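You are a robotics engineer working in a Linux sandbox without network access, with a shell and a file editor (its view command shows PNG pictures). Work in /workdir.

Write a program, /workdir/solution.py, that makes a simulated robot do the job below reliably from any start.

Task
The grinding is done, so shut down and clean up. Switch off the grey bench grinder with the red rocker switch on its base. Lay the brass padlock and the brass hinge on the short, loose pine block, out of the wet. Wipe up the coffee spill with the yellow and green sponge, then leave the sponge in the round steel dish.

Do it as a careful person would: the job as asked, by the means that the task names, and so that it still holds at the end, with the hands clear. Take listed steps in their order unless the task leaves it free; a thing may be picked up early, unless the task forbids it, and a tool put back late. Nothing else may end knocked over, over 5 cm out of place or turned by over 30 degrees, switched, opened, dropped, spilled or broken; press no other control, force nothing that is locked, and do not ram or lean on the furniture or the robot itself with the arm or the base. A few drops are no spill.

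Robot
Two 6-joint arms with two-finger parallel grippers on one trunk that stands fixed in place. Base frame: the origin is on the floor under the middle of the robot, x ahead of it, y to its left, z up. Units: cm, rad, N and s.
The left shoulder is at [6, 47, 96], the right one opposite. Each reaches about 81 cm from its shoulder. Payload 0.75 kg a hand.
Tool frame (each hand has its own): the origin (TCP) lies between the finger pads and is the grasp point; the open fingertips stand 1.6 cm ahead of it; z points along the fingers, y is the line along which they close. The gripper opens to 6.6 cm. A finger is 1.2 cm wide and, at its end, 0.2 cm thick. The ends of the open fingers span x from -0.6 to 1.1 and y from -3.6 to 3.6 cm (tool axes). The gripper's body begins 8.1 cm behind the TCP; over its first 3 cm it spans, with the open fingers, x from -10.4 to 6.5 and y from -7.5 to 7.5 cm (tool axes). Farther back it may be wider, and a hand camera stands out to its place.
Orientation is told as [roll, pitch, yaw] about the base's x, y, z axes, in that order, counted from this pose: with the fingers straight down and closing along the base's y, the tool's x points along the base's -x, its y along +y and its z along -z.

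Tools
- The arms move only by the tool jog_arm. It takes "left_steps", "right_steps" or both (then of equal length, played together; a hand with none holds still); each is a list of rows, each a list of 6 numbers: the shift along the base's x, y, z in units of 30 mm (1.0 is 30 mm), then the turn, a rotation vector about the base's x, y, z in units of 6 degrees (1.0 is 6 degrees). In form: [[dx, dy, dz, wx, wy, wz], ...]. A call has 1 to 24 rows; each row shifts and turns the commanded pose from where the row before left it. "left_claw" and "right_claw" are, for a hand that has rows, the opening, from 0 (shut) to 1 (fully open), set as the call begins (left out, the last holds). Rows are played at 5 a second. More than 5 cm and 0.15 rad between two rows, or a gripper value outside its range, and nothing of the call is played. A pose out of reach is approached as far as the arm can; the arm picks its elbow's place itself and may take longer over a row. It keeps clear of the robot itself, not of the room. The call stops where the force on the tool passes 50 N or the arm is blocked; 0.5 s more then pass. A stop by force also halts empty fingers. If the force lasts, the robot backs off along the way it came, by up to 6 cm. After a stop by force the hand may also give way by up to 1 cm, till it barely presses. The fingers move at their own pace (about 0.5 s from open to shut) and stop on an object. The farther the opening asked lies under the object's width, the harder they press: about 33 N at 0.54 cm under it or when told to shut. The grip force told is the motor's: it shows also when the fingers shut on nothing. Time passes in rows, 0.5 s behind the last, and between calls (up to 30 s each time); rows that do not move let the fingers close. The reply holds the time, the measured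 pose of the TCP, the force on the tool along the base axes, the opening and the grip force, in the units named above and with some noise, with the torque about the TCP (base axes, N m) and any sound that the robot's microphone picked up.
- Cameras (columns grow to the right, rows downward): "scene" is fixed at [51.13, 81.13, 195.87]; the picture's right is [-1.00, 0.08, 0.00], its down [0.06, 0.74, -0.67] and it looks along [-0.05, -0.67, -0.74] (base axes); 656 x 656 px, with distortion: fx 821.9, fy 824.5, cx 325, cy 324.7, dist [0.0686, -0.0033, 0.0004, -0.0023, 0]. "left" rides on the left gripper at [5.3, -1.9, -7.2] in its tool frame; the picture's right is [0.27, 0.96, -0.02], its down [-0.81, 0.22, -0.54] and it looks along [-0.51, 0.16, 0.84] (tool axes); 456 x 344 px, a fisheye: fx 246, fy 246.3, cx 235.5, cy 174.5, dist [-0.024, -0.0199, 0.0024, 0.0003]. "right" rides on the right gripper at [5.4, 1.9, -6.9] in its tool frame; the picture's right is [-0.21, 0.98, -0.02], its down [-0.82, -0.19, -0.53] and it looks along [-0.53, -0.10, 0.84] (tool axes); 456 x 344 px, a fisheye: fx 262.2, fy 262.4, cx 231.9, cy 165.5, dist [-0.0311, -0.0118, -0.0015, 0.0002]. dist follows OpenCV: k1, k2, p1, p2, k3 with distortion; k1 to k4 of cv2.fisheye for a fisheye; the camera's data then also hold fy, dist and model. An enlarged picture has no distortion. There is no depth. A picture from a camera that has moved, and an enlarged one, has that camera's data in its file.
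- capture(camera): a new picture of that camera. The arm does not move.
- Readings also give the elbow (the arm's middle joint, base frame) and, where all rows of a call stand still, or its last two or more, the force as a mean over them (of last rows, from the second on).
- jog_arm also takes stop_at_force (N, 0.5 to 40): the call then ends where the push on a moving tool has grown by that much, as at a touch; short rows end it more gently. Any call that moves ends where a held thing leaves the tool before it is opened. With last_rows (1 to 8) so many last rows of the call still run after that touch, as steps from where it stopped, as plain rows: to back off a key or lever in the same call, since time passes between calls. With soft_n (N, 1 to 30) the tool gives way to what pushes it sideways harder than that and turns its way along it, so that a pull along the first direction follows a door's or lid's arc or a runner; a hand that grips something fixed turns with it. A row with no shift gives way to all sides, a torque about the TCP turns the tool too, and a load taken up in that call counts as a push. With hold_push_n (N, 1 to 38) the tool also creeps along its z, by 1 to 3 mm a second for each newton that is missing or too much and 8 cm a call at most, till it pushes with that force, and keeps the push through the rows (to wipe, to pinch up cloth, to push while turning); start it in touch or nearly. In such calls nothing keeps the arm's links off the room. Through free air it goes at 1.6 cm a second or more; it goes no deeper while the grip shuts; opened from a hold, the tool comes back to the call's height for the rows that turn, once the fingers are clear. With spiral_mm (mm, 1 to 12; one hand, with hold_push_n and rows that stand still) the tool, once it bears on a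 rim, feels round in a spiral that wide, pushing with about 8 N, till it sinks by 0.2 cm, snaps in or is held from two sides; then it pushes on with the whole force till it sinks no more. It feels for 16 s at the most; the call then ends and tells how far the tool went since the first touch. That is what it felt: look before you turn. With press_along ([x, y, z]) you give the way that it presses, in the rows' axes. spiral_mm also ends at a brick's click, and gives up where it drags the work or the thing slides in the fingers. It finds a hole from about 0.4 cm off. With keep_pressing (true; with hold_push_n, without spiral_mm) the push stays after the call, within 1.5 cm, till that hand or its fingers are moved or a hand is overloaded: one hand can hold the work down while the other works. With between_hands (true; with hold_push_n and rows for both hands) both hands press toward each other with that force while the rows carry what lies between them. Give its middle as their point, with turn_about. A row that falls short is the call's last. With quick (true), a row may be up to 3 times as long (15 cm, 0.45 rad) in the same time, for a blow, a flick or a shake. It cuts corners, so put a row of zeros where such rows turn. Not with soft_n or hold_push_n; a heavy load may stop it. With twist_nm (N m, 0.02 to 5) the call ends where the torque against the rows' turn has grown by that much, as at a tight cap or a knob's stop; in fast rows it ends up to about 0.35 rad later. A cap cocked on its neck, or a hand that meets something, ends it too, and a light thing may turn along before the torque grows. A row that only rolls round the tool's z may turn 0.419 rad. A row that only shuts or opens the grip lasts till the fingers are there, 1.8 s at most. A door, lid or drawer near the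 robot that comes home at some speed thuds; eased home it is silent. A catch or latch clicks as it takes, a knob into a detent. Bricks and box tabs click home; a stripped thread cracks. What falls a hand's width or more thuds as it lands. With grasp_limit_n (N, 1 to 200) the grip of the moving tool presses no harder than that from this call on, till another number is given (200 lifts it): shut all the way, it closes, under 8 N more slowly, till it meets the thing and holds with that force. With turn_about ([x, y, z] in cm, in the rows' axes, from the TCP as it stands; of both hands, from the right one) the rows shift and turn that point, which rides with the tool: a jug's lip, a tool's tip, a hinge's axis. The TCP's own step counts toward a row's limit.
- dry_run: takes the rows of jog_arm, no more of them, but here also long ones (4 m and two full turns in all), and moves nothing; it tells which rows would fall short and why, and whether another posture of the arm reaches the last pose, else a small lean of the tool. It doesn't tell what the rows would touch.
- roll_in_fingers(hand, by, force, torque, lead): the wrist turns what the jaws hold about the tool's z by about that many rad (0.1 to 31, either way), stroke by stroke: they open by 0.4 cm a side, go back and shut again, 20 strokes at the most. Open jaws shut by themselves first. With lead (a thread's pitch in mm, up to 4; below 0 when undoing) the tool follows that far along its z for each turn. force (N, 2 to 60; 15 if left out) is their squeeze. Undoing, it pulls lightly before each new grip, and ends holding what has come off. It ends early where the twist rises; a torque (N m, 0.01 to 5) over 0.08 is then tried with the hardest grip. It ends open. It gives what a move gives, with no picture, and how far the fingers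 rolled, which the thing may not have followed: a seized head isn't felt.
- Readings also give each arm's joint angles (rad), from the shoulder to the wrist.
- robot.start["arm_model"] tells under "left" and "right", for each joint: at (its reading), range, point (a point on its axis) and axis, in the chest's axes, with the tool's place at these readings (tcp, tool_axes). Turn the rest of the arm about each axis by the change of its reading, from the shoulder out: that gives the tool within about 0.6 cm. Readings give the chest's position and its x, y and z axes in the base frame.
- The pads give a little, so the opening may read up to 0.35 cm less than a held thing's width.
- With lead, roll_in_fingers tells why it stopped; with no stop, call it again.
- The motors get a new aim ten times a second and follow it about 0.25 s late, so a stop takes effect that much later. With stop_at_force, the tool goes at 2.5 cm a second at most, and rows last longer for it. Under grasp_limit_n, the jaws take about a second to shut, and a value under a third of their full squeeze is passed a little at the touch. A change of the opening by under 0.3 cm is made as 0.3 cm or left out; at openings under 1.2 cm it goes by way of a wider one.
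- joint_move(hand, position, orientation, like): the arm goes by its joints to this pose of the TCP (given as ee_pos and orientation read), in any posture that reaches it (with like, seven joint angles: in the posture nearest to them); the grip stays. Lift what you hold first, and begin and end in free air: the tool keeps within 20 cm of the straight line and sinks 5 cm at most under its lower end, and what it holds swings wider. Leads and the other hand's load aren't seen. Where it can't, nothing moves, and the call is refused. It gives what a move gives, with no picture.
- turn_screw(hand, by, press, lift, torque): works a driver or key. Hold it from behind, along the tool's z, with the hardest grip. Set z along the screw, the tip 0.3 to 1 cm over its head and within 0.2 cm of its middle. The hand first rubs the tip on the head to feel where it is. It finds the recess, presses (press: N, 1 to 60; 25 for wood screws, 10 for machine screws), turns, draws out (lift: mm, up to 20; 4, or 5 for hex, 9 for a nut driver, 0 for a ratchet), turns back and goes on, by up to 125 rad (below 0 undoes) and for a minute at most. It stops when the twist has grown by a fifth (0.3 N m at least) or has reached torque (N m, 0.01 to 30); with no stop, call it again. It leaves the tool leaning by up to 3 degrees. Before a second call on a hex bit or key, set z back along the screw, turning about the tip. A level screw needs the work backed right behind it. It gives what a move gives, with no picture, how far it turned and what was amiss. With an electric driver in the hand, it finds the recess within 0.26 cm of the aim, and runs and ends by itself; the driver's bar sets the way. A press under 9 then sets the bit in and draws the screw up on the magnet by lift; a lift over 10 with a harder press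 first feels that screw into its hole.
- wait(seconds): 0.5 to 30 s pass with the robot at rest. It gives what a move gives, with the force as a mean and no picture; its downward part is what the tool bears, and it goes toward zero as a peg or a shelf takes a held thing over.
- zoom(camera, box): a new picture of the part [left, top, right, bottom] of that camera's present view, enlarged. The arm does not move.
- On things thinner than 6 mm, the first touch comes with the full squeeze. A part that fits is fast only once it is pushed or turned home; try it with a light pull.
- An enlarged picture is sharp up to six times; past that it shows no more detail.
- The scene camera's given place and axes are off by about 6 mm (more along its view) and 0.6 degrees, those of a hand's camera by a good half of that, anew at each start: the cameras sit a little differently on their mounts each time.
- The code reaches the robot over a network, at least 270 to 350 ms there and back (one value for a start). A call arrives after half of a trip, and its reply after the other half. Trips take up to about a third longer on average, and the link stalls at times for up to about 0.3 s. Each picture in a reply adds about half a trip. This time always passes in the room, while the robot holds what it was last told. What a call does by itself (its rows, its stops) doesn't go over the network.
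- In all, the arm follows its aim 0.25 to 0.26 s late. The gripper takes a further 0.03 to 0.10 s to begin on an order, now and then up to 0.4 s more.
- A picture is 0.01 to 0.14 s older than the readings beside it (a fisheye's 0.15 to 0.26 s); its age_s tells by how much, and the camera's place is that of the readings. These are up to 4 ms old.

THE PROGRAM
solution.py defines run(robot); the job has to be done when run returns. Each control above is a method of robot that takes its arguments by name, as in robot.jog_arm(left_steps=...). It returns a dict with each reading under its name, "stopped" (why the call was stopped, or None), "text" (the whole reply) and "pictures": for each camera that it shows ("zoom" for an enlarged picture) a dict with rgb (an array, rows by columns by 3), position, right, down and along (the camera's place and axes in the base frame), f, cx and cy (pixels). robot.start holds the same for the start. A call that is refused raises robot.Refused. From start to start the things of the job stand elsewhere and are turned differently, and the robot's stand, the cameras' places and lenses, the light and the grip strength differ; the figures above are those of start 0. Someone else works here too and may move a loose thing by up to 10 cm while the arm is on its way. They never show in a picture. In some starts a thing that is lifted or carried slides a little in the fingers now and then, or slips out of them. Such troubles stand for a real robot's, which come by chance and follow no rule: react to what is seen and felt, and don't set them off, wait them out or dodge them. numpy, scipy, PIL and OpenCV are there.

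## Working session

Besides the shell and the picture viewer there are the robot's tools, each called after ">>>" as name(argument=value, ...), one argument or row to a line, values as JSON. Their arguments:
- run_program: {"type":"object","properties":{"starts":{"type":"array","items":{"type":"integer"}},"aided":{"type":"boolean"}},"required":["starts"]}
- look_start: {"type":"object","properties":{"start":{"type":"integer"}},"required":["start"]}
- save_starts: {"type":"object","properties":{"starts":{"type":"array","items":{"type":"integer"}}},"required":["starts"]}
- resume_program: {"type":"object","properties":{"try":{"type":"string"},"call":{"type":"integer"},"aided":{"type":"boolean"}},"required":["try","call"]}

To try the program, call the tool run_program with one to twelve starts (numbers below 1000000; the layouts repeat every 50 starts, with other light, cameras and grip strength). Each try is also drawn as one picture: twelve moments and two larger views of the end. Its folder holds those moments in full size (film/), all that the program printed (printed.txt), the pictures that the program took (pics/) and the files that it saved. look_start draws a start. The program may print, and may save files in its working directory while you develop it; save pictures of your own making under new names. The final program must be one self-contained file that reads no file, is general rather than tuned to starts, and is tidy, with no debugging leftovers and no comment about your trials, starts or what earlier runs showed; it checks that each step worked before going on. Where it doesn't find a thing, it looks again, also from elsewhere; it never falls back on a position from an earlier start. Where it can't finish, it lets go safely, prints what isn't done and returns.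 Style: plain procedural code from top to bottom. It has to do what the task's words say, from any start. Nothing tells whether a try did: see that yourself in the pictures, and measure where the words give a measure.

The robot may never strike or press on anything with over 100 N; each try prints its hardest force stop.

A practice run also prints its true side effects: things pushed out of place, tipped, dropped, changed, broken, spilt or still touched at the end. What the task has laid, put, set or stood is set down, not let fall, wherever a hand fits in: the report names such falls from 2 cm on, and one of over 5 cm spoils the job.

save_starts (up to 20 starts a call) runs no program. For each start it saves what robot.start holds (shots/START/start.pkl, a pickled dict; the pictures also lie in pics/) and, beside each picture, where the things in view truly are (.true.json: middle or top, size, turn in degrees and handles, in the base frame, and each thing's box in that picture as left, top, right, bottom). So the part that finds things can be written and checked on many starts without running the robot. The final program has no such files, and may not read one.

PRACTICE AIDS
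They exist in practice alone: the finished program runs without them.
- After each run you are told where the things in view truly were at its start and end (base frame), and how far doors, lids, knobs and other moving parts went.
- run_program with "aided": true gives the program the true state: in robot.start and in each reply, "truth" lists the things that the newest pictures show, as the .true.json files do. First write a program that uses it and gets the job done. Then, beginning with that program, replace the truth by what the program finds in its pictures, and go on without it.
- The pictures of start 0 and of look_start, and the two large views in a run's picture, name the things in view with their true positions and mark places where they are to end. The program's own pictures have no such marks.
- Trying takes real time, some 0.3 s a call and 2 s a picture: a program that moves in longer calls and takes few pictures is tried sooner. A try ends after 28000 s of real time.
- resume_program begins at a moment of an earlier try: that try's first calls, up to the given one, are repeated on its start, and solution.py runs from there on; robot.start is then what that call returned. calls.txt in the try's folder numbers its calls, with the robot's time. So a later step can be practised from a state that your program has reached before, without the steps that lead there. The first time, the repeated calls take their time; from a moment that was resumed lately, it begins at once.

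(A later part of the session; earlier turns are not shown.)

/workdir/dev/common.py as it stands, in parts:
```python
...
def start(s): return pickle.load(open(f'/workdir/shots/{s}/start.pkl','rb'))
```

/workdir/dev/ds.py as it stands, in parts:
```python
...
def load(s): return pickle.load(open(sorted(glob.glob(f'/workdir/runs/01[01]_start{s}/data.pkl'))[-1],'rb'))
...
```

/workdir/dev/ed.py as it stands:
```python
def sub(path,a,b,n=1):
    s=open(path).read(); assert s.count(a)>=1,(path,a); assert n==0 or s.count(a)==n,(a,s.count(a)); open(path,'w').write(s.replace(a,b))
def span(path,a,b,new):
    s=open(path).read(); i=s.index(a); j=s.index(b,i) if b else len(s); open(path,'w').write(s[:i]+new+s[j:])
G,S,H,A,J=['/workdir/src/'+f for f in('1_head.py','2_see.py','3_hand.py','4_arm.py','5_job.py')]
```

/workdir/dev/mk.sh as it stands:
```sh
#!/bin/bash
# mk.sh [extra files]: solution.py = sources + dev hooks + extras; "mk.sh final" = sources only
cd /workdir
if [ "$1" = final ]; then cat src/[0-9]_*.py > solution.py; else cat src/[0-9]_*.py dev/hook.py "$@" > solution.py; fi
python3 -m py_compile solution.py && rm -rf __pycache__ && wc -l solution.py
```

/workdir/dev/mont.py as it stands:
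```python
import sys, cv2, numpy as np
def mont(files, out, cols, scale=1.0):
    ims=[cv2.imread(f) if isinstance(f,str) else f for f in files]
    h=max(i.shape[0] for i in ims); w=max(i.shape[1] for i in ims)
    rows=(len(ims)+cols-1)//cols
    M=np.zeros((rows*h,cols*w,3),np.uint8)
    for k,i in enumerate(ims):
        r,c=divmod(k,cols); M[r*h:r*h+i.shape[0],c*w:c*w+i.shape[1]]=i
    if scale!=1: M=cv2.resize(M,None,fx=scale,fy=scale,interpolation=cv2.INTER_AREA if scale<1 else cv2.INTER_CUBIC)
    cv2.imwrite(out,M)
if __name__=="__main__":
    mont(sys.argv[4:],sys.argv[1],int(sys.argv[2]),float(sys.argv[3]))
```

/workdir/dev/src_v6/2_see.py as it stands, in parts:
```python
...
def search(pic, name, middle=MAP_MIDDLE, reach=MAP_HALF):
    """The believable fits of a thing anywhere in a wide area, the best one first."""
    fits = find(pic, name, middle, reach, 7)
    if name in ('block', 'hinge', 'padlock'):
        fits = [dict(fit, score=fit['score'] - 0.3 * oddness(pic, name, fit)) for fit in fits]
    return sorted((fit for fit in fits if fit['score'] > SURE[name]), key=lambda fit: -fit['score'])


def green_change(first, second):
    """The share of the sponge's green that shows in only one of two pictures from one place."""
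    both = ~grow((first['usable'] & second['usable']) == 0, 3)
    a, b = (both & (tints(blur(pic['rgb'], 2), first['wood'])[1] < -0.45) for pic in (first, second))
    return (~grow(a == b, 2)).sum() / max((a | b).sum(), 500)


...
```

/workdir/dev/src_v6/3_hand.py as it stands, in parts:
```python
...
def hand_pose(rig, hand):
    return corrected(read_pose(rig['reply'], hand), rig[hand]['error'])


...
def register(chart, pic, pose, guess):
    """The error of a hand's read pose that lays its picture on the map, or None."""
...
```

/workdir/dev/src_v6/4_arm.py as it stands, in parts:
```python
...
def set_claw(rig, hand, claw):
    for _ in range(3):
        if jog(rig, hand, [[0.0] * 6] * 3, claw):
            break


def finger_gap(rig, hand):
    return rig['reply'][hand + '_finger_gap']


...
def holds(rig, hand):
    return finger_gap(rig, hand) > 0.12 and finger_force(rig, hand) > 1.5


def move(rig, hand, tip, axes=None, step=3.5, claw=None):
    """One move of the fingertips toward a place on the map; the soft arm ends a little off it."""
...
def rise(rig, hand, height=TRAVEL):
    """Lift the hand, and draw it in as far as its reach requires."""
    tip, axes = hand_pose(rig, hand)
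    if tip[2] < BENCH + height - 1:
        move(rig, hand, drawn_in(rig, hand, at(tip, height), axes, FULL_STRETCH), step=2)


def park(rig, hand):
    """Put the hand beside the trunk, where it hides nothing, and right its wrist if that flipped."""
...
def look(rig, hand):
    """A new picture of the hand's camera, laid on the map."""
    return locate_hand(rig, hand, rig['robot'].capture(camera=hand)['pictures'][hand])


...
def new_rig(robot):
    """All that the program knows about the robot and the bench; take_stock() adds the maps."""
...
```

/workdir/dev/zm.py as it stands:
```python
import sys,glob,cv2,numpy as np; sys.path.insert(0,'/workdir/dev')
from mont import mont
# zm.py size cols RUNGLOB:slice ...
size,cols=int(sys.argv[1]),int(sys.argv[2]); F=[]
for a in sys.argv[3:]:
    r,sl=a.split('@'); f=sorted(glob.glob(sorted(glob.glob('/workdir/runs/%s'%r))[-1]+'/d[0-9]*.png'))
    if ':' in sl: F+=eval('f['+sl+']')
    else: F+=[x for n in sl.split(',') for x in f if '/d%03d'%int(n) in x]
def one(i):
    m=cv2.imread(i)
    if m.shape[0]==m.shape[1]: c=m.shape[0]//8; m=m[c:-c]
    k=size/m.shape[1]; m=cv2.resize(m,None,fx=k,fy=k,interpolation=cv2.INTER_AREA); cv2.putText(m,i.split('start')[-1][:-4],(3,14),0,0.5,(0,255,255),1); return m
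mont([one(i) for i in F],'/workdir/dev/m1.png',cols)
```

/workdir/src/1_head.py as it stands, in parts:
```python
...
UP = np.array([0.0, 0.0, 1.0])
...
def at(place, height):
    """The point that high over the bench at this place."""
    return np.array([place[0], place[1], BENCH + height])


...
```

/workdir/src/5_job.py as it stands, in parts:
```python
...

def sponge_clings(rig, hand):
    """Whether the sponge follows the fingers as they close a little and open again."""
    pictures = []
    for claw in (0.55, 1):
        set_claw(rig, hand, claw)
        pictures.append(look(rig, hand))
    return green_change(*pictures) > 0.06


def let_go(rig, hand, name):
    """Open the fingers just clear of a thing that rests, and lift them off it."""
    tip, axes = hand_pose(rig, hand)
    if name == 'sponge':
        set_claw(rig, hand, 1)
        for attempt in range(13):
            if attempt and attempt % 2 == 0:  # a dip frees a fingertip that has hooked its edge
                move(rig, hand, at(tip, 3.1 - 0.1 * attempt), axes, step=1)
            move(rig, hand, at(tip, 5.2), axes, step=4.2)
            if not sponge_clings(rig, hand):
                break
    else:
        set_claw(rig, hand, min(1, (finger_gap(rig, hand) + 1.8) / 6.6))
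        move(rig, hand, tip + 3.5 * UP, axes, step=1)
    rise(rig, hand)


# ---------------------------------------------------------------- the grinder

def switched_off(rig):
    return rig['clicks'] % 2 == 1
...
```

>>> resume_program(
  try="047_start34",
  call=284,
)

```text
start 34: the program ran to its end; ended at 516 s after 15 calls; force stops 0; side effects: the hand isn't clear of sponge; picture: runs/049_start34/film.png
truly, at the start (base frame, cm): bench grinder switch middle [80.9, -27.4, 89.8], turned to 7.0 degrees (shut -7.0, open 7.0); padlock middle [33.9, 24.0, 87.8], turned 76.0 degrees; pine block middle [37.7, 3.7, 89.2], turned 66.0 degrees; hinge middle [31.5, 34.5, 87.3], turned -39.0 degrees; sponge middle [46.7, -31.7, 88.6]; steel parts dish middle [65.2, -25.1, 89.2], turned 0.0 degrees; bench charger plug middle [56.2, 2.9, 87.7], turned -101.0 degrees; sanding block middle [57.0, 9.6, 88.5], turned -3.0 degrees; thick screw middle [57.4, 30.0, 87.3], turned 22.0 degrees; bench battery charger middle [63.9, 21.0, 89.5], turned -83.0 degrees; steel plate middle [43.1, 44.8, 87.4], turned -149.0 degrees; thick screw middle [58.2, 35.3, 87.3], turned -43.0 degrees; driver chuck middle [65.2, 33.1, 106.0], turned to 0.0 degrees (shut 0.0, open 360.0)
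truly, at the end (base frame, cm): bench grinder switch middle [80.9, -27.4, 89.8], turned to -7.0 degrees (shut -7.0, open 7.0); padlock middle [36.8, -0.4, 92.2], turned 65.0 degrees; pine block middle [37.9, 4.2, 89.2], turned 66.0 degrees; hinge middle [39.1, 6.4, 91.7], turned -114.0 degrees; sponge middle [61.4, -33.9, 89.0]; steel parts dish middle [61.2, -33.8, 89.2], turned 3.0 degrees; measuring jug middle [69.0, -61.7, 98.2], turned -90.0 degrees; bench grinder wheels middle [88.4, -27.6, 99.5], turned to 1378176.7 degrees (shut 0.0, open 180.0); right workbench drawer middle [55.7, -13.1, 73.0], slid to 0.0 (shut 0.0, open 51.5); hard-wired grinder flex middle [89.9, -12.7, 87.9]; funnel middle [85.0, -62.5, 97.6], turned -98.0 degrees; bench charger plug middle [56.2, 2.9, 87.7], turned -101.0 degrees; sanding block middle [57.0, 9.6, 88.5], turned -3.0 degrees
truly, parts that move: bench grinder switch turns from -7 (shut) to 7 (open) degrees: 7 at the start, -7 to 7 on the way, -7 at the end; driver chuck turns from 0 (shut) to 360 (open) degrees: 0 at the start, 0 to 0 on the way, 0 at the end; right workbench drawer slides from 0 (shut) to 515 (open) mm: 0 at the start, 0 to 0 on the way, 0 at the end; bench grinder wheels turns from 0 (shut) to 180 (open) degrees: 1.37818e+06 at the start, 1.37818e+06 to 1.37818e+06 on the way, 1.37818e+06 at the end
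    [ 60.3 -33.8  93.5] [11.  3. -2.] 3.67 0.4
    [ 60.4 -33.7  93.5] [ 6.  2. -4.] 6.57 0.1
cling 0.41
    [ 60.5 -33.7  92.6] [15.  4.  3.] 6.57 0.1
    [ 60.3 -33.6  93.4] [-21.  -2.  -3.] 6.57 0.1
    [ 60.3 -33.9  93.4] [-19.  -8.  -3.] 6.57 0.0
    [ 60.5 -33.5  91.9] [20.  5.  1.] 6.57 0.4
    [ 60.3 -33.6  93.2] [-2.  1. -9.] 6.57 0.1
    [ 60.3 -33.6  93.5] [-5. -1. -8.] 3.67 0.0
    [ 60.4 -33.6  93.5] [ 8.  2. -4.] 6.57 0.1
cling 0.02
```

>>> resume_program(
  try="047_start226",
  call=244,
)

```text
start 226: the program ran to its end; ended at 434 s after 15 calls; force stops 0; side effects: sponge is still touched; picture: runs/050_start226/film.png
truly, at the start (base frame, cm): bench grinder switch middle [85.8, 32.0, 88.4], turned to 7.0 degrees (shut -7.0, open 7.0); padlock middle [46.7, 81.8, 86.3], turned -54.0 degrees; pine block middle [36.7, 66.7, 87.8], turned -174.0 degrees; hinge middle [32.0, 87.4, 85.9], turned 170.0 degrees; sponge middle [64.8, 22.3, 87.2]; steel parts dish middle [73.1, 40.7, 87.8], turned -32.0 degrees
truly, at the end (base frame, cm): bench grinder switch middle [85.8, 32.0, 88.4], turned to -7.0 degrees (shut -7.0, open 7.0); padlock middle [40.9, 68.2, 90.7], turned 5.0 degrees; pine block middle [36.3, 66.7, 87.8], turned -174.0 degrees; hinge middle [31.4, 66.1, 90.3], turned -176.0 degrees; sponge middle [72.4, 40.0, 87.6]; steel parts dish middle [72.2, 40.1, 87.8], turned -51.0 degrees; right workbench drawer middle [59.0, 42.9, 71.6], slid to 0.0 (shut 0.0, open 51.5); bench charger plug middle [61.0, 59.8, 86.3], turned -101.0 degrees; hard-wired grinder flex middle [92.8, 47.7, 86.5]; bench grinder wheels middle [93.3, 32.8, 98.1], turned to 1307585.8 degrees (shut 0.0, open 180.0); sanding block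 middle [60.1, 66.0, 87.1], turned 6.0 degrees; bench charger cord middle [78.0, 77.3, 86.0]; bench battery charger middle [62.7, 77.8, 88.1], turned -76.0 degrees; measuring jug middle [78.6, -4.4, 96.8], turned -57.0 degrees
truly, parts that move: bench grinder switch turns from -7 (shut) to 7 (open) degrees: 7 at the start, -7 to 7 on the way, -7 at the end; bench grinder wheels turns from 0 (shut) to 180 (open) degrees: 557447 at the start, 557447 to 1.30759e+06 on the way, 1.30759e+06 at the end; driver chuck turns from 0 (shut) to 360 (open) degrees: 0 at the start, 0 to 0 on the way, 0 at the end; right started screw slides from 0 (shut) to 22 (open) mm: 0 at the start, 0 to 0 on the way, 0 at the end; middle started screw slides from 0 (shut) to 22 (open) mm: 0 at the start, 0 to 0 on the way, 0 at the end; left started screw slides from 0 (shut) to 22 (open) mm: 0 at the start, 0 to 0 on the way, 0 at the end; right workbench drawer slides from 0 (shut) to 515 (open) mm: 0 at the start, 0 to 0 on the way, 0 at the end
    [72.  40.3 90.5] [-11.   1.  -2.] 3.53 4.5
    [72.  40.3 90.5] [-11.   1.  -2.] 6.61 0.0
cling 0.66
    [72.3 40.3 90.1] [ 6. -0.  6.] 6.61 0.2
    [72.1 40.5 89.5] [-27.   7.   0.] 6.61 0.0
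    [72.  40.3 89.4] [-18.  -1.   1.] 6.61 0.2
    [72.2 40.6 88. ] [26. -1.  0.] 6.61 0.1
    [71.7 40.4 88.2] [-3.  2. -9.] 6.61 0.0
    [71.7 40.4 88.4] [-9. -1. -1.] 3.61 9.0
    [71.6 40.4 88.4] [-9.  1. -1.] 6.61 0.1
cling 0.00
```

>>> resume_program(
  try="046_start168",
  call=238,
)

```text
start 168: the program ran to its end; ended at 435 s after 15 calls; force stops 0; side effects: the hand isn't clear of sponge; picture: runs/051_start168/film.png
truly, at the start (base frame, cm): bench grinder switch middle [80.9, -20.3, 89.5], turned to 7.0 degrees (shut -7.0, open 7.0); padlock middle [35.7, 23.9, 87.5], turned -32.0 degrees; pine block middle [38.5, 9.0, 88.9], turned 155.0 degrees; hinge middle [31.2, 41.5, 87.0], turned 12.0 degrees; sponge middle [35.4, -18.4, 88.3]; steel parts dish middle [63.8, -15.4, 88.9], turned 179.0 degrees; sanding block middle [59.0, 16.2, 88.2], turned 0.0 degrees; thick screw middle [49.3, 38.0, 87.0], turned -21.0 degrees; bench charger plug middle [61.9, 6.9, 87.4], turned -88.0 degrees; bench battery charger middle [62.7, 27.8, 89.2], turned -82.0 degrees; thick screw middle [49.3, 46.9, 87.0], turned -67.0 degrees; thick screw middle [56.0, 45.0, 87.0], turned 23.0 degrees; driver chuck middle [67.8, 39.0, 105.7], turned to 0.0 degrees (shut 0.0, open 360.0)
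truly, at the end (base frame, cm): bench grinder switch middle [80.9, -20.3, 89.5], turned to -7.0 degrees (shut -7.0, open 7.0); padlock middle [42.2, 7.7, 91.9], turned -23.0 degrees; pine block middle [37.8, 9.1, 88.9], turned 155.0 degrees; hinge middle [33.6, 10.8, 91.4], turned 155.0 degrees; sponge middle [62.8, -15.9, 88.7]; steel parts dish middle [62.7, -16.0, 88.9], turned -180.0 degrees; bench charger plug middle [61.9, 6.9, 87.4], turned -88.0 degrees; bench grinder wheels middle [88.5, -20.3, 99.2], turned to 1427861.2 degrees (shut 0.0, open 180.0); hard-wired grinder flex middle [89.6, -5.3, 87.6]; sanding block middle [59.0, 16.2, 88.2], turned 0.0 degrees; bench battery charger middle [62.7, 27.8, 89.2], turned -82.0 degrees; bench charger cord middle [78.4, 25.8, 87.1]
truly, parts that move: bench grinder switch turns from -7 (shut) to 7 (open) degrees: 7 at the start, -7 to 7 on the way, -7 at the end; driver chuck turns from 0 (shut) to 360 (open) degrees: 0 at the start, 0 to 0 on the way, 0 at the end; bench grinder wheels turns from 0 (shut) to 180 (open) degrees: 656073 at the start, 656073 to 1.42786e+06 on the way, 1.42786e+06 at the end; driver trigger slides from 0 (shut) to 7 (open) mm: -0 at the start, -0 to -0 on the way, -0 at the end
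    [ 62.6 -15.8  92.9] [19.  9. -1.] 3.6 0.1
    [ 62.5 -15.7  92.9] [10.  6. -5.] 6.6 0.1
cling 0.44
    [ 62.5 -15.7  91.4] [28. 16.  2.] 6.6 0.0
    [ 62.5 -15.6  93.5] [-32. -13.  -5.] 6.6 0.1
    [ 62.6 -15.8  93.5] [-28. -20.  -5.] 6.6 0.0
    [ 62.5 -15.5  91.6] [23. 14.  3.] 6.6 0.0
    [ 62.4 -15.5  92.8] [-5. -3. -8.] 6.6 0.1
    [ 62.4 -15.4  92.8] [ 5.  3. -7.] 3.6 0.1
    [ 62.4 -15.4  92.8] [23. 13.  0.] 6.6 0.1
cling 0.03
```

```bash
cd /workdir; grep "let_go\|sponge_clings" runs/047_start226/log.txt | tail -28 | cut -c1-125; cat runs/04[2-7]_start*/log.txt | grep "sponge_clings" | grep "gap 3" | awk '{for(i=1;i<=NF;i++) if($i=="gap") print $(i+2)}' | sort -n | uniq -c | tr '\n' ';'
```

```text
  let_go[3] t413 l [73.08 38.92  1.99] r67.6 ylS [-7.  40.8 -0.2] W54.5 F [-7.  1.  1.] gap 6.5 0.1 
  let_go[3] t414 l [72.82 38.89  4.  ] r67.3 ylS [-7.1 39.4  0.2] W55.1 F [-3.  1. -8.] gap 6.57 0.2 
  sponge_clings[3] t416 l [72.82 38.93  4.33] r67.3 ylS [-7.2 39.5  0.4] W55.1 F [-6.  2. -6.] gap 3.53 5.2 
  sponge_clings[3] t419 l [72.88 38.9   4.35] r67.4 ylS [-7.3 39.5  0.6] W55.0 F [-8.  1. -1.] gap 6.61 0.0 
  let_go[3] t421 l [73.03 38.91  4.78] r67.5 ylS [-6.5 40.3 -0.8] W55.0 F [29. -4. -1.] gap 6.61 0.1 
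  sponge_clings[3] t422 l [73.03 38.92  5.  ] r67.5 ylS [-6.1 40.7 -1. ] W54.9 F [24. -3. -1.] gap 3.69 2.9 
  sponge_clings[3] t426 l [72.91 38.9   4.89] r67.4 ylS [-6.2 40.4 -1.1] W54.9 F [-14.   1.  -2.] gap 6.57 0.1 
  let_go[4] t428 l [73.04 38.91  3.16] r67.5 ylS [-7.3 41.3  0.4] W54.5 F [ 6. -0.  5.] gap 6.57 0.1 
  let_go[3] t429 l [73.1  38.88  4.92] r67.6 ylS [-6.9 40.1 -0.2] W55.3 F [-4.  1. -8.] gap 6.57 0.0 
  sponge_clings[3] t431 l [73.19 38.94  5.14] r67.7 ylS [-6.6 40.4 -0.3] W55.3 F [ 9. -2. -5.] gap 3.57 3.1 
  sponge_clings[3] t434 l [73.26 38.93  5.18] r67.7 ylS [-6.5 40.6 -0.4] W55.3 F [16.  0.  3.] gap 6.57 0.0 
  let_go[3] t436 l [72.94 38.89  4.91] r67.4 ylS [-7.1 40.4  0. ] W55.0 F [28. -4. -2.] gap 6.57 0.1 
  sponge_clings[3] t437 l [72.83 38.97  4.97] r67.3 ylS [-7.1 40.4 -0.1] W54.9 F [10. -2. -5.] gap 3.53 2.7 
  sponge_clings[3] t440 l [72.94 38.87  4.99] r67.4 ylS [-7.  40.6 -0.1] W54.9 F [11. -2.  2.] gap 6.61 0.0 
  let_go[5] t442 l [72.94 38.98  2.89] r67.4 ylS [-6.9 40.5  0.2] W54.5 F [ 6. -1.  7.] gap 6.61 0.0 
  let_go[3] t444 l [73.08 38.88  4.81] r67.6 ylS [-6.7 40.5 -0.4] W55.0 F [-4. -1. -9.] gap 6.61 0.0 
  sponge_clings[3] t445 l [73.11 38.95  4.99] r67.6 ylS [-6.3 40.5 -0.5] W55.1 F [-4. -0. -1.] gap 3.69 2.4 
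  sponge_clings[3] t448 l [73.09 38.91  5.03] r67.6 ylS [-6.3 40.6 -0.5] W55.1 F [ 4. -1. -6.] gap 6.57 0.0 
  let_go[3] t450 l [72.93 38.87  4.9 ] r67.4 ylS [-7.2 40.2 -0. ] W55.0 F [ 8. -1. -6.] gap 6.57 0.0 
  sponge_clings[3] t451 l [72.94 38.89  5.02] r67.4 ylS [-7.1 40.3 -0. ] W55.0 F [11. -1.  0.] gap 3.65 2.7 
  sponge_clings[3] t454 l [72.95 38.86  5.  ] r67.4 ylS [-7.2 40.6 -0.1] W55.0 F [ 3. -0.  2.] gap 6.57 0.1 
  let_go[5] t456 l [72.95 38.93  2.86] r67.4 ylS [-7.1 41.   0. ] W54.5 F [ 6. -1.  6.] gap 6.57 0.1 
  let_go[3] t458 l [73.14 38.77  4.85] r67.6 ylS [-6.7 40.2 -0.5] W55.3 F [-3.  0. -9.] gap 6.57 0.0 
  sponge_clings[3] t459 l [73.2  38.74  5.12] r67.7 ylS [-6.6 40.5 -0.5] W55.3 F [11. -0. -5.] gap 3.57 3.0 
  sponge_clings[3] t462 l [73.23 38.69  5.16] r67.7 ylS [-6.4 40.6 -0.5] W55.3 F [ 0.  0. -1.] gap 6.57 0.1 
  let_go[3] t464 l [73.01 39.03  4.92] r67.5 ylS [-7.  40.2 -0.2] W55.2 F [30. -2. -1.] gap 6.57 0.1 
  sponge_clings[3] t466 l [72.98 39.04  4.92] r67.5 ylS [-7.  40.4 -0.2] W55.1 F [30. -4. -1.] gap 3.57 0.0 
  sponge_clings[3] t468 l [72.97 39.09  4.87] r67.4 ylS [-7.  40.2  0.1] W55.1 F [-3.  0. -1.] gap 6.57 0.0 
     29 0.0;     39 0.1;      9 0.2;      3 0.3;      3 0.4;      1 0.5;      1 1.3;      1 1.8;      1 1.9;      1 2.1;      2 2.4;      1 2.6;      2 2.7;      1 2.9;      1 3.0;      1 3.1;      1 5.2;
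```

```bash
cd /workdir && python3 - <<'E'
exec(open('dev/ed.py').read())
span(J,'def sponge_clings','# ---------------------------------------------------------------- the grinder','''def sponge_clings(rig, hand):
    """Whether the fingers feel the sponge as they close a little, or it follows them as they open."""
    set_claw(rig, hand, 0.55)
    felt, before = holds(rig, hand), look(rig, hand)
    set_claw(rig, hand, 1)
    return felt or green_change(before, look(rig, hand)) > 0.06


def let_go(rig, hand, name):
    """Open the fingers just clear of a thing that rests, and lift them off it."""
    tip, axes = hand_pose(rig, hand)
    if name == 'sponge':
        set_claw(rig, hand, 1)
        for attempt in range(17):  # a fingertip may hook its edge; a dip or a twist frees it
            if attempt % 4 == 2:
                move(rig, hand, at(tip, 3.1 - 0.1 * attempt), axes, step=1)
            if attempt % 4 == 3:
                for twist in Rotation.from_euler('z', [[28], [-28]], degrees=True).as_matrix():
                    move(rig, hand, at(tip, 4.6), twist @ axes)
            move(rig, hand, at(tip, 5.2), axes, step=4.2)
            if not sponge_clings(rig, hand):
                break
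    else:
        set_claw(rig, hand, min(1, (finger_gap(rig, hand) + 1.8) / 6.6))
        move(rig, hand, tip + 3.5 * UP, axes, step=1)
    rise(rig, hand)


''')
E
for r in 047_start34 047_start226 046_start168; do ls runs/$r/map*.pkl | tr '\n' ' '; grep "SURVEY" runs/$r/log.txt | tr '\n' ' '; grep LOOK runs/$r/log.txt | tail -3 | head -1 | cut -c1-90; done; ls shots | tr '\n' ' '
```

```text
runs/047_start34/map001.pkl runs/047_start34/map009.pkl runs/047_start34/map016.pkl runs/047_start34/map019.pkl runs/047_start34/map024.pkl runs/047_start34/map029.pkl runs/047_start34/map044.pkl runs/047_start34/map047.pkl runs/047_start34/map056.pkl runs/047_start34/map059.pkl runs/047_start34/map084.pkl SURVEY 1 SURVEY 9 SURVEY 19 SURVEY 24 SURVEY 29 SURVEY 47 SURVEY 84 LOOK 81 True err [ 2.6  2.1 -1.1] [-0.8   0.92 -0.6 ] t569 r [ 59.84 -32.91   5.16] r55.7 
runs/047_start226/map001.pkl runs/047_start226/map009.pkl runs/047_start226/map016.pkl runs/047_start226/map019.pkl runs/047_start226/map023.pkl runs/047_start226/map030.pkl runs/047_start226/map033.pkl runs/047_start226/map041.pkl runs/047_start226/map044.pkl runs/047_start226/map063.pkl SURVEY 1 SURVEY 9 SURVEY 19 SURVEY 23 SURVEY 33 SURVEY 63 LOOK 60 True err [ 0.2 -1.9  0.7] [ 0.08 -1.49  1.22] t466 l [73.05 39.04  4.91] r67.5 ylS
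runs/046_start168/map001.pkl runs/046_start168/map009.pkl runs/046_start168/map025.pkl runs/046_start168/map028.pkl runs/046_start168/map035.pkl runs/046_start168/map038.pkl runs/046_start168/map047.pkl runs/046_start168/map050.pkl runs/046_start168/map061.pkl SURVEY 1 SURVEY 9 SURVEY 28 SURVEY 38 SURVEY 61 LOOK 58 True err [-0.4  0.5  1.1] [-0.19  1.14 -0.19] t438 r [ 62.6  -14.69   4.62] r65.2 
0 1 10 11 12 13 14 15 16 17 18 19 2 20 21 22 23 24 25 26 27 28 29 3 30 31 32 33 34 35 36 37 38 39 4 5 50 51 52 53 54 55 56 57 58 59 6 60 61 62 63 64 65 66 67 68 69 7 70 71 72 73 74 75 76 77 78 79 8 80 81 82 83 84 85 86 87 88 89 9 
```

>>> save_starts(
  starts=[34,226,168],
)

```text
shots/34: start.pkl, pics/000_scene.true.json, pics/000_right.true.json, pics/000_left.true.json
shots/226: start.pkl, pics/000_scene.true.json, pics/000_right.true.json, pics/000_left.true.json
shots/168: start.pkl, pics/000_scene.true.json, pics/000_right.true.json, pics/000_left.true.json
```

```bash
cd /workdir && cat > dev/mk_letgo.py <<'E'
import pickle,base64,zlib,numpy as np
cases={}
for s,R,m,hand,e,t in((34,'047_start34',47,'right',[2.6,2.1,-1.1,-.8,.92,-.6],497.7),(226,'047_start226',33,'left',[.2,-1.9,.7,.08,-1.49,1.22],414.4),(168,'046_start168',38,'right',[-.4,.5,1.1,-.19,1.14,-.19],416.1)):
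    st=pickle.load(open('shots/%d/start.pkl'%s,'rb')); st.pop('truth',None)
    cases[t]=(st,pickle.load(open('runs/%s/map%03d.pkl'%(R,m),'rb')),hand,np.r_[np.radians(e[:3]),e[3:]])
open('dev/x_letgo.py','w').write('''
import base64,zlib
_C=pickle.loads(zlib.decompress(base64.b64decode(%r)))
class _R:
    def __init__(s,r,st): s.r=r; s.start=st
    def __getattr__(s,k): return getattr(s.r,k)
def run(robot):
    st,m,hand,e=_C[min(_C,key=lambda t:abs(t-robot.start['time_s']))]
    rig=new_rig(_R(robot,st)); rig['reply']=robot.start; rig['map']=rig['bare map']=m; rig[hand]['error']=e
    rig[hand]['lead']=FRICTION_LAG*[0,-0.8,0,1,0,0,0]*0.5
    _sc=sponge_clings; n=[0]
    def sc(*a):
        r=_sc(*a); n[0]+=1; print('a%%d:%%d'%%(n[0]-1,r),end=' '); return r
    globals()['sponge_clings']=sc
    let_go(rig,hand,'sponge'); park(rig,hand)
'''%base64.b64encode(zlib.compress(pickle.dumps(cases))))
E
python3 dev/mk_letgo.py && dev/mk.sh dev/x_letgo.py && ls -la solution.py
```

```text
1655 solution.py
-rw-r--r-- 1 agent agent 18774905 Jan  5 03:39 solution.py
```

```bash
cd /workdir && python3 - <<'E'
exec(open('dev/ed.py').read())
sub('dev/mk_letgo.py',"open('dev/x_letgo.py'","""for st,m,_,_ in cases.values():
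    m['rgb'][:]=m['wood']
    for p in st['pictures'].values(): p['rgb']=np.zeros_like(p['rgb'])
open('dev/x_letgo.py'""")
sub('dev/mk_letgo.py',"class _R:","def register(*a): return None\nclass _R:")
E
python3 dev/mk_letgo.py && dev/mk.sh dev/x_letgo.py && ls -la solution.py
```

```text
1656 solution.py
-rw-r--r-- 1 agent agent 139711 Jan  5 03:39 solution.py
```

>>> resume_program(
  try="047_start226",
  call=244,
)

```text
start 226: the program ran to its end; ended at 432 s after 10 calls; force stops 0; side effects: none; picture: runs/053_start226/film.png
truly, at the start (base frame, cm): bench grinder switch middle [85.8, 32.0, 88.4], turned to 7.0 degrees (shut -7.0, open 7.0); padlock middle [46.7, 81.8, 86.3], turned -54.0 degrees; pine block middle [36.7, 66.7, 87.8], turned -174.0 degrees; hinge middle [32.0, 87.4, 85.9], turned 170.0 degrees; sponge middle [64.8, 22.3, 87.2]; steel parts dish middle [73.1, 40.7, 87.8], turned -32.0 degrees
truly, at the end (base frame, cm): bench grinder switch middle [85.8, 32.0, 88.4], turned to -7.0 degrees (shut -7.0, open 7.0); padlock middle [40.9, 68.2, 90.7], turned 5.0 degrees; pine block middle [36.3, 66.7, 87.8], turned -174.0 degrees; hinge middle [31.4, 66.1, 90.3], turned -176.0 degrees; sponge middle [74.4, 39.8, 89.3]; steel parts dish middle [72.6, 40.0, 87.8], turned -44.0 degrees
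truly, parts that move: bench grinder switch turns from -7 (shut) to 7 (open) degrees: 7 at the start, -7 to 7 on the way, -7 at the end; right workbench drawer slides from 0 (shut) to 515 (open) mm: 0 at the start, 0 to 0 on the way, 0 at the end; bench grinder wheels turns from 0 (shut) to 180 (open) degrees: 1.30759e+06 at the start, 1.30759e+06 to 1.30759e+06 on the way, 1.30759e+06 at the end
g0.00 a0:0
```

>>> resume_program(
  try="047_start34",
  call=284,
)

```text
start 34: the program ran to its end; ended at 526 s after 20 calls; force stops 0; side effects: none; picture: runs/054_start34/film.png
truly, at the start (base frame, cm): bench grinder switch middle [80.9, -27.4, 89.8], turned to 7.0 degrees (shut -7.0, open 7.0); padlock middle [33.9, 24.0, 87.8], turned 76.0 degrees; pine block middle [37.7, 3.7, 89.2], turned 66.0 degrees; hinge middle [31.5, 34.5, 87.3], turned -39.0 degrees; sponge middle [46.7, -31.7, 88.6]; steel parts dish middle [65.2, -25.1, 89.2], turned 0.0 degrees; bench charger plug middle [56.2, 2.9, 87.7], turned -101.0 degrees; sanding block middle [57.0, 9.6, 88.5], turned -3.0 degrees; thick screw middle [57.4, 30.0, 87.3], turned 22.0 degrees; bench battery charger middle [63.9, 21.0, 89.5], turned -83.0 degrees; steel plate middle [43.1, 44.8, 87.4], turned -149.0 degrees; thick screw middle [58.2, 35.3, 87.3], turned -43.0 degrees; driver chuck middle [65.2, 33.1, 106.0], turned to 0.0 degrees (shut 0.0, open 360.0)
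truly, at the end (base frame, cm): bench grinder switch middle [80.9, -27.4, 89.8], turned to -7.0 degrees (shut -7.0, open 7.0); padlock middle [36.8, -0.4, 92.2], turned 65.0 degrees; pine block middle [37.9, 4.2, 89.2], turned 66.0 degrees; hinge middle [39.1, 6.4, 91.7], turned -114.0 degrees; sponge middle [61.3, -33.9, 89.0]; steel parts dish middle [61.2, -33.7, 89.2], turned 3.0 degrees
truly, parts that move: bench grinder switch turns from -7 (shut) to 7 (open) degrees: 7 at the start, -7 to 7 on the way, -7 at the end; driver chuck turns from 0 (shut) to 360 (open) degrees: 0 at the start, 0 to 0 on the way, 0 at the end; right workbench drawer slides from 0 (shut) to 515 (open) mm: 0 at the start, 0 to 0 on the way, 0 at the end; bench grinder wheels turns from 0 (shut) to 180 (open) degrees: 1.37818e+06 at the start, 1.37818e+06 to 1.37818e+06 on the way, 1.37818e+06 at the end
g0.29 a0:1 g0.29 a1:1 g0.00 a2:0
```

>>> resume_program(
  try="046_start168",
  call=238,
)

```text
start 168: the program ran to its end; ended at 445 s after 20 calls; force stops 0; side effects: none; picture: runs/055_start168/film.png
truly, at the start (base frame, cm): bench grinder switch middle [80.9, -20.3, 89.5], turned to 7.0 degrees (shut -7.0, open 7.0); padlock middle [35.7, 23.9, 87.5], turned -32.0 degrees; pine block middle [38.5, 9.0, 88.9], turned 155.0 degrees; hinge middle [31.2, 41.5, 87.0], turned 12.0 degrees; sponge middle [35.4, -18.4, 88.3]; steel parts dish middle [63.8, -15.4, 88.9], turned 179.0 degrees; sanding block middle [59.0, 16.2, 88.2], turned 0.0 degrees; thick screw middle [49.3, 38.0, 87.0], turned -21.0 degrees; bench charger plug middle [61.9, 6.9, 87.4], turned -88.0 degrees; bench battery charger middle [62.7, 27.8, 89.2], turned -82.0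 degrees; thick screw middle [49.3, 46.9, 87.0], turned -67.0 degrees; thick screw middle [56.0, 45.0, 87.0], turned 23.0 degrees; driver chuck middle [67.8, 39.0, 105.7], turned to 0.0 degrees (shut 0.0, open 360.0)
truly, at the end (base frame, cm): bench grinder switch middle [80.9, -20.3, 89.5], turned to -7.0 degrees (shut -7.0, open 7.0); padlock middle [42.2, 7.7, 91.9], turned -23.0 degrees; pine block middle [37.8, 9.1, 88.9], turned 155.0 degrees; hinge middle [33.6, 10.8, 91.4], turned 155.0 degrees; sponge middle [63.0, -14.5, 88.7]; steel parts dish middle [63.3, -14.8, 88.9], turned -176.0 degrees
truly, parts that move: bench grinder switch turns from -7 (shut) to 7 (open) degrees: 7 at the start, -7 to 7 on the way, -7 at the end; driver chuck turns from 0 (shut) to 360 (open) degrees: 0 at the start, 0 to 0 on the way, 0 at the end; right workbench drawer slides from 0 (shut) to 515 (open) mm: 0 at the start, 0 to 0 on the way, 0 at the end; bench grinder wheels turns from 0 (shut) to 180 (open) degrees: 1.42786e+06 at the start, 1.42786e+06 to 1.42786e+06 on the way, 1.42786e+06 at the end
g0.36 a0:1 g0.09 a1:1 g0.05 a2:0
```

```bash
cd /workdir && cut -c1-140 runs/053_start226/log.txt && python3 dev/zm.py 342 4 '047_start226@43,45,46,47' '053_start226@1,2,3' && echo ok
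```

```text
  let_go[3] t416 l [72.94 38.71  3.97] r67.5 ylS [-7.1 39.8  0.4] W55.0 F [-4.  0. -9.] gap 6.57 0.1 
  let_go[3] t417 l [73.32 38.77  6.36] r67.8 ylS [-6.6 41.1  0.6] W55.5 F [-3.  1. -9.] gap 6.57 0.0 
  sponge_clings[3] t419 l [73.4  38.77  6.71] r67.9 ylS [-6.7 41.   0.7] W55.6 F [-6.  1. -9.] gap 3.69 0.0 
LOOK 1 False err [ 0.2 -1.9  0.7] [ 0.08 -1.49  1.22] t419 l [73.4  38.77  6.71] r67.9 ylS [-6.7 41.   0.7] W55.6 F [-6.  1. -9.] gap 3.69 0
  sponge_clings[3] t421 l [73.31 38.72  6.69] r67.8 ylS [-6.6 40.8  0.7] W55.6 F [ 1. -1.  2.] gap 6.57 0.0 
LOOK 2 False err [ 0.2 -1.9  0.7] [ 0.08 -1.49  1.22] t421 l [73.31 38.72  6.69] r67.8 ylS [-6.6 40.8  0.7] W55.6 F [ 1. -1.  2.] gap 6.57 0
  rise[4] t423 l [73.47 38.69 10.58] r68.0 ylS [-6.7 40.8  0.7] W56.7 F [-4.  1. -9.] gap 6.57 0.0 
  park[31] t432 l [ 9.11 20.88 24.44] r26.3 ylS [-83.    1.3  -0.5] W42.6 F [  3. -10.   5.] gap 6.57 0.0 
ok
```

View /workdir/dev/m1.png

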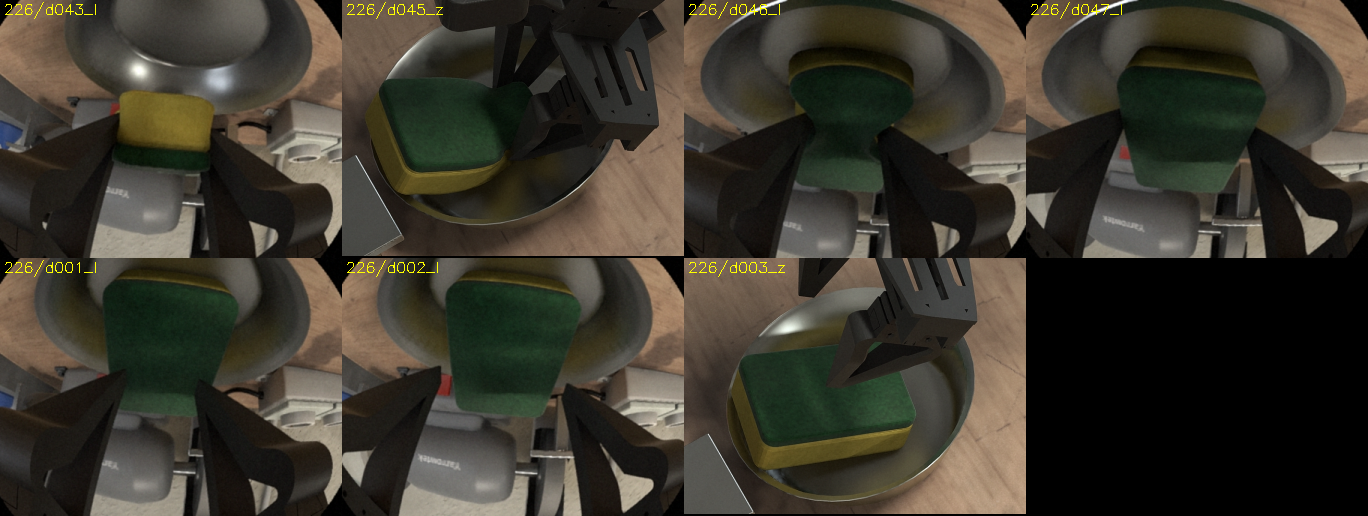

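```bash
cd /workdir && sed -i 's/end=. .); return r$/end=" "); return r or n[0]<4/' dev/mk_letgo.py && python3 dev/mk_letgo.py && dev/mk.sh dev/x_letgo.py && tail -4 solution.py | cut -c1-140
```

```text
1656 solution.py
    def sc(*a):
        r=_sc(*a); n[0]+=1; print('a%d:%d'%(n[0]-1,r),end=" "); return r or n[0]<4
    globals()['sponge_clings']=sc
    let_go(rig,hand,'sponge'); park(rig,hand)
```

>>> resume_program(
  try="047_start226",
  call=244,
)

```text
start 226: the program ran to its end; ended at 464 s after 28 calls; force stops 0; side effects: none; picture: runs/056_start226/film.png
truly, at the start (base frame, cm): bench grinder switch middle [85.8, 32.0, 88.4], turned to 7.0 degrees (shut -7.0, open 7.0); padlock middle [46.7, 81.8, 86.3], turned -54.0 degrees; pine block middle [36.7, 66.7, 87.8], turned -174.0 degrees; hinge middle [32.0, 87.4, 85.9], turned 170.0 degrees; sponge middle [64.8, 22.3, 87.2]; steel parts dish middle [73.1, 40.7, 87.8], turned -32.0 degrees
truly, at the end (base frame, cm): bench grinder switch middle [85.8, 32.0, 88.4], turned to -7.0 degrees (shut -7.0, open 7.0); padlock middle [40.9, 68.2, 90.7], turned 5.0 degrees; pine block middle [36.3, 66.7, 87.8], turned -174.0 degrees; hinge middle [31.4, 66.1, 90.3], turned -176.0 degrees; sponge middle [74.7, 41.1, 87.6]; steel parts dish middle [74.8, 40.9, 87.8], turned -58.0 degrees
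truly, parts that move: bench grinder switch turns from -7 (shut) to 7 (open) degrees: 7 at the start, -7 to 7 on the way, -7 at the end; right workbench drawer slides from 0 (shut) to 515 (open) mm: 0 at the start, 0 to 0 on the way, 0 at the end; bench grinder wheels turns from 0 (shut) to 180 (open) degrees: 1.30759e+06 at the start, 1.30759e+06 to 1.30759e+06 on the way, 1.30759e+06 at the end
g0.00 a0:0 g0.31 a1:1 g0.27 a2:1 g0.03 a3:0
```

```bash
cd /workdir && cp -r src dev/src_v7 && dev/mk.sh final && python3 - <<'E'
import ast,re
s=open('/workdir/solution.py').read(); t=ast.parse(s)
names=[n.name for n in t.body if isinstance(n,ast.FunctionDef)]
for n in t.body:
    if isinstance(n,ast.Assign):
        names+=[x.id for tg in n.targets for x in ast.walk(tg) if isinstance(x,ast.Name)]
print('unused',[n for n in names if len(re.findall(r'\b%s\b'%n,s))<2 and n!='run'])
import builtins
known=set(names)|set(dir(builtins))|{'np','cv2','suppress','least_squares','Rotation'}
for f in t.body:
    if isinstance(f,ast.FunctionDef):
        st={x.id for x in ast.walk(f) if isinstance(x,ast.Name) and isinstance(x.ctx,ast.Store)}|{a.arg for x in ast.walk(f) if isinstance(x,ast.arguments) for a in x.args}|{x.name for x in ast.walk(f) if isinstance(x,(ast.FunctionDef,ast.ExceptHandler)) and x is not f}
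        ld={x.id for x in ast.walk(f) if isinstance(x,ast.Name) and isinstance(x.ctx,ast.Load)}
        if st-ld-{'_'}: print(f.name,'unused local',st-ld-{'_'})
        if ld-st-known: print(f.name,'unknown',ld-st-known)
print('longest',max(map(len,s.split('\n'))))
print([l for l in s.split('\n') if re.search(r'open\(|pickle|imwrite|truth|print\(|\bstart \d|trial',l)])
E
grep -n "  # \|^# [A-Za-z]\|^ *# [A-Za-z]" solution.py | cut -c1-150
```

```text
1554 solution.py
unused []
longest 107
["        print('Stopped early:', trouble)", "    print('Not done: ' + ', '.join(left) if left else 'All done.')"]
14:BENCH = 86.0  # the height that the map gives to the bench top; the hands measure their own to it
18:DISH_RIM = 7.4  # its radius
113:# The least score at which a fit is believed wherever it lies.
373:TIP = np.array([0.25, 0.0, 1.6])  # the middle of the fingers' ends, in tool axes
375:                        [1.5, 1.4, -1.4]])  # what the camera sees of a finger; y from its pad
519:WRIST = 20.0  # from the wrist's middle to the TCP
520:ARM_LENGTH = 60.6  # from the shoulder to the wrist, in two nearly equal links
521:FULL_STRETCH = 59.3  # the farthest that the wrist works from the shoulder
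522:TRAVEL = 11.0  # the fingertips' height over the bench between two places
523:# How far friction keeps each joint behind its aim, in rad; the shoulder's is for a full stretch.
650:        # A soft thing that shifts in the grip is told as having left it while the fingers still press.
727:           'clicks': 0,  # how many have been heard
728:           'things': {},  # where each thing was last seen
729:           'charted': {},  # where each thing lies on the newest map
730:           'map without': {},  # for each thing that was picked up, the rest of the bench at that time
731:           'laid': {},  # where each thing was set down, from the middle of the block or the dish
732:           'hidden': {'padlock': [], 'hinge': [], 'sponge': []}}  # goals that the arm hid from view
745:LEAN = {'padlock': 30, 'hinge': 25, 'sponge': 20}  # a leant hand stays back from what stands beyond
746:# Where the fingertips go along a thing, and the hand's yaw against it.
749:LIFT = {'padlock': 8, 'hinge': 8, 'sponge': 10}  # takes it over the block and what lies on that
750:INSIDE = 39.0  # this far ahead of the robot, a held thing is well within the bench's front edge
1150:        # Over the goal the camera sees little of the bench, so the turned hand is located before it.
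1159:        # A place that the arm hides is trusted once a clear view has shown the thing there again.
1196:        for attempt in range(17):  # a fingertip may hook its edge; a dip or a twist frees it
1333:                # From the hand it seems too far off where the dish hides its lower half.
1382:            rig['things'].pop(name, None)  # the map may mistake it, so let the hands look for it
1495:    aside = max((middle + 13 * unit(way) for way in range(0, 360, 15)),  # there the hand hides little
```

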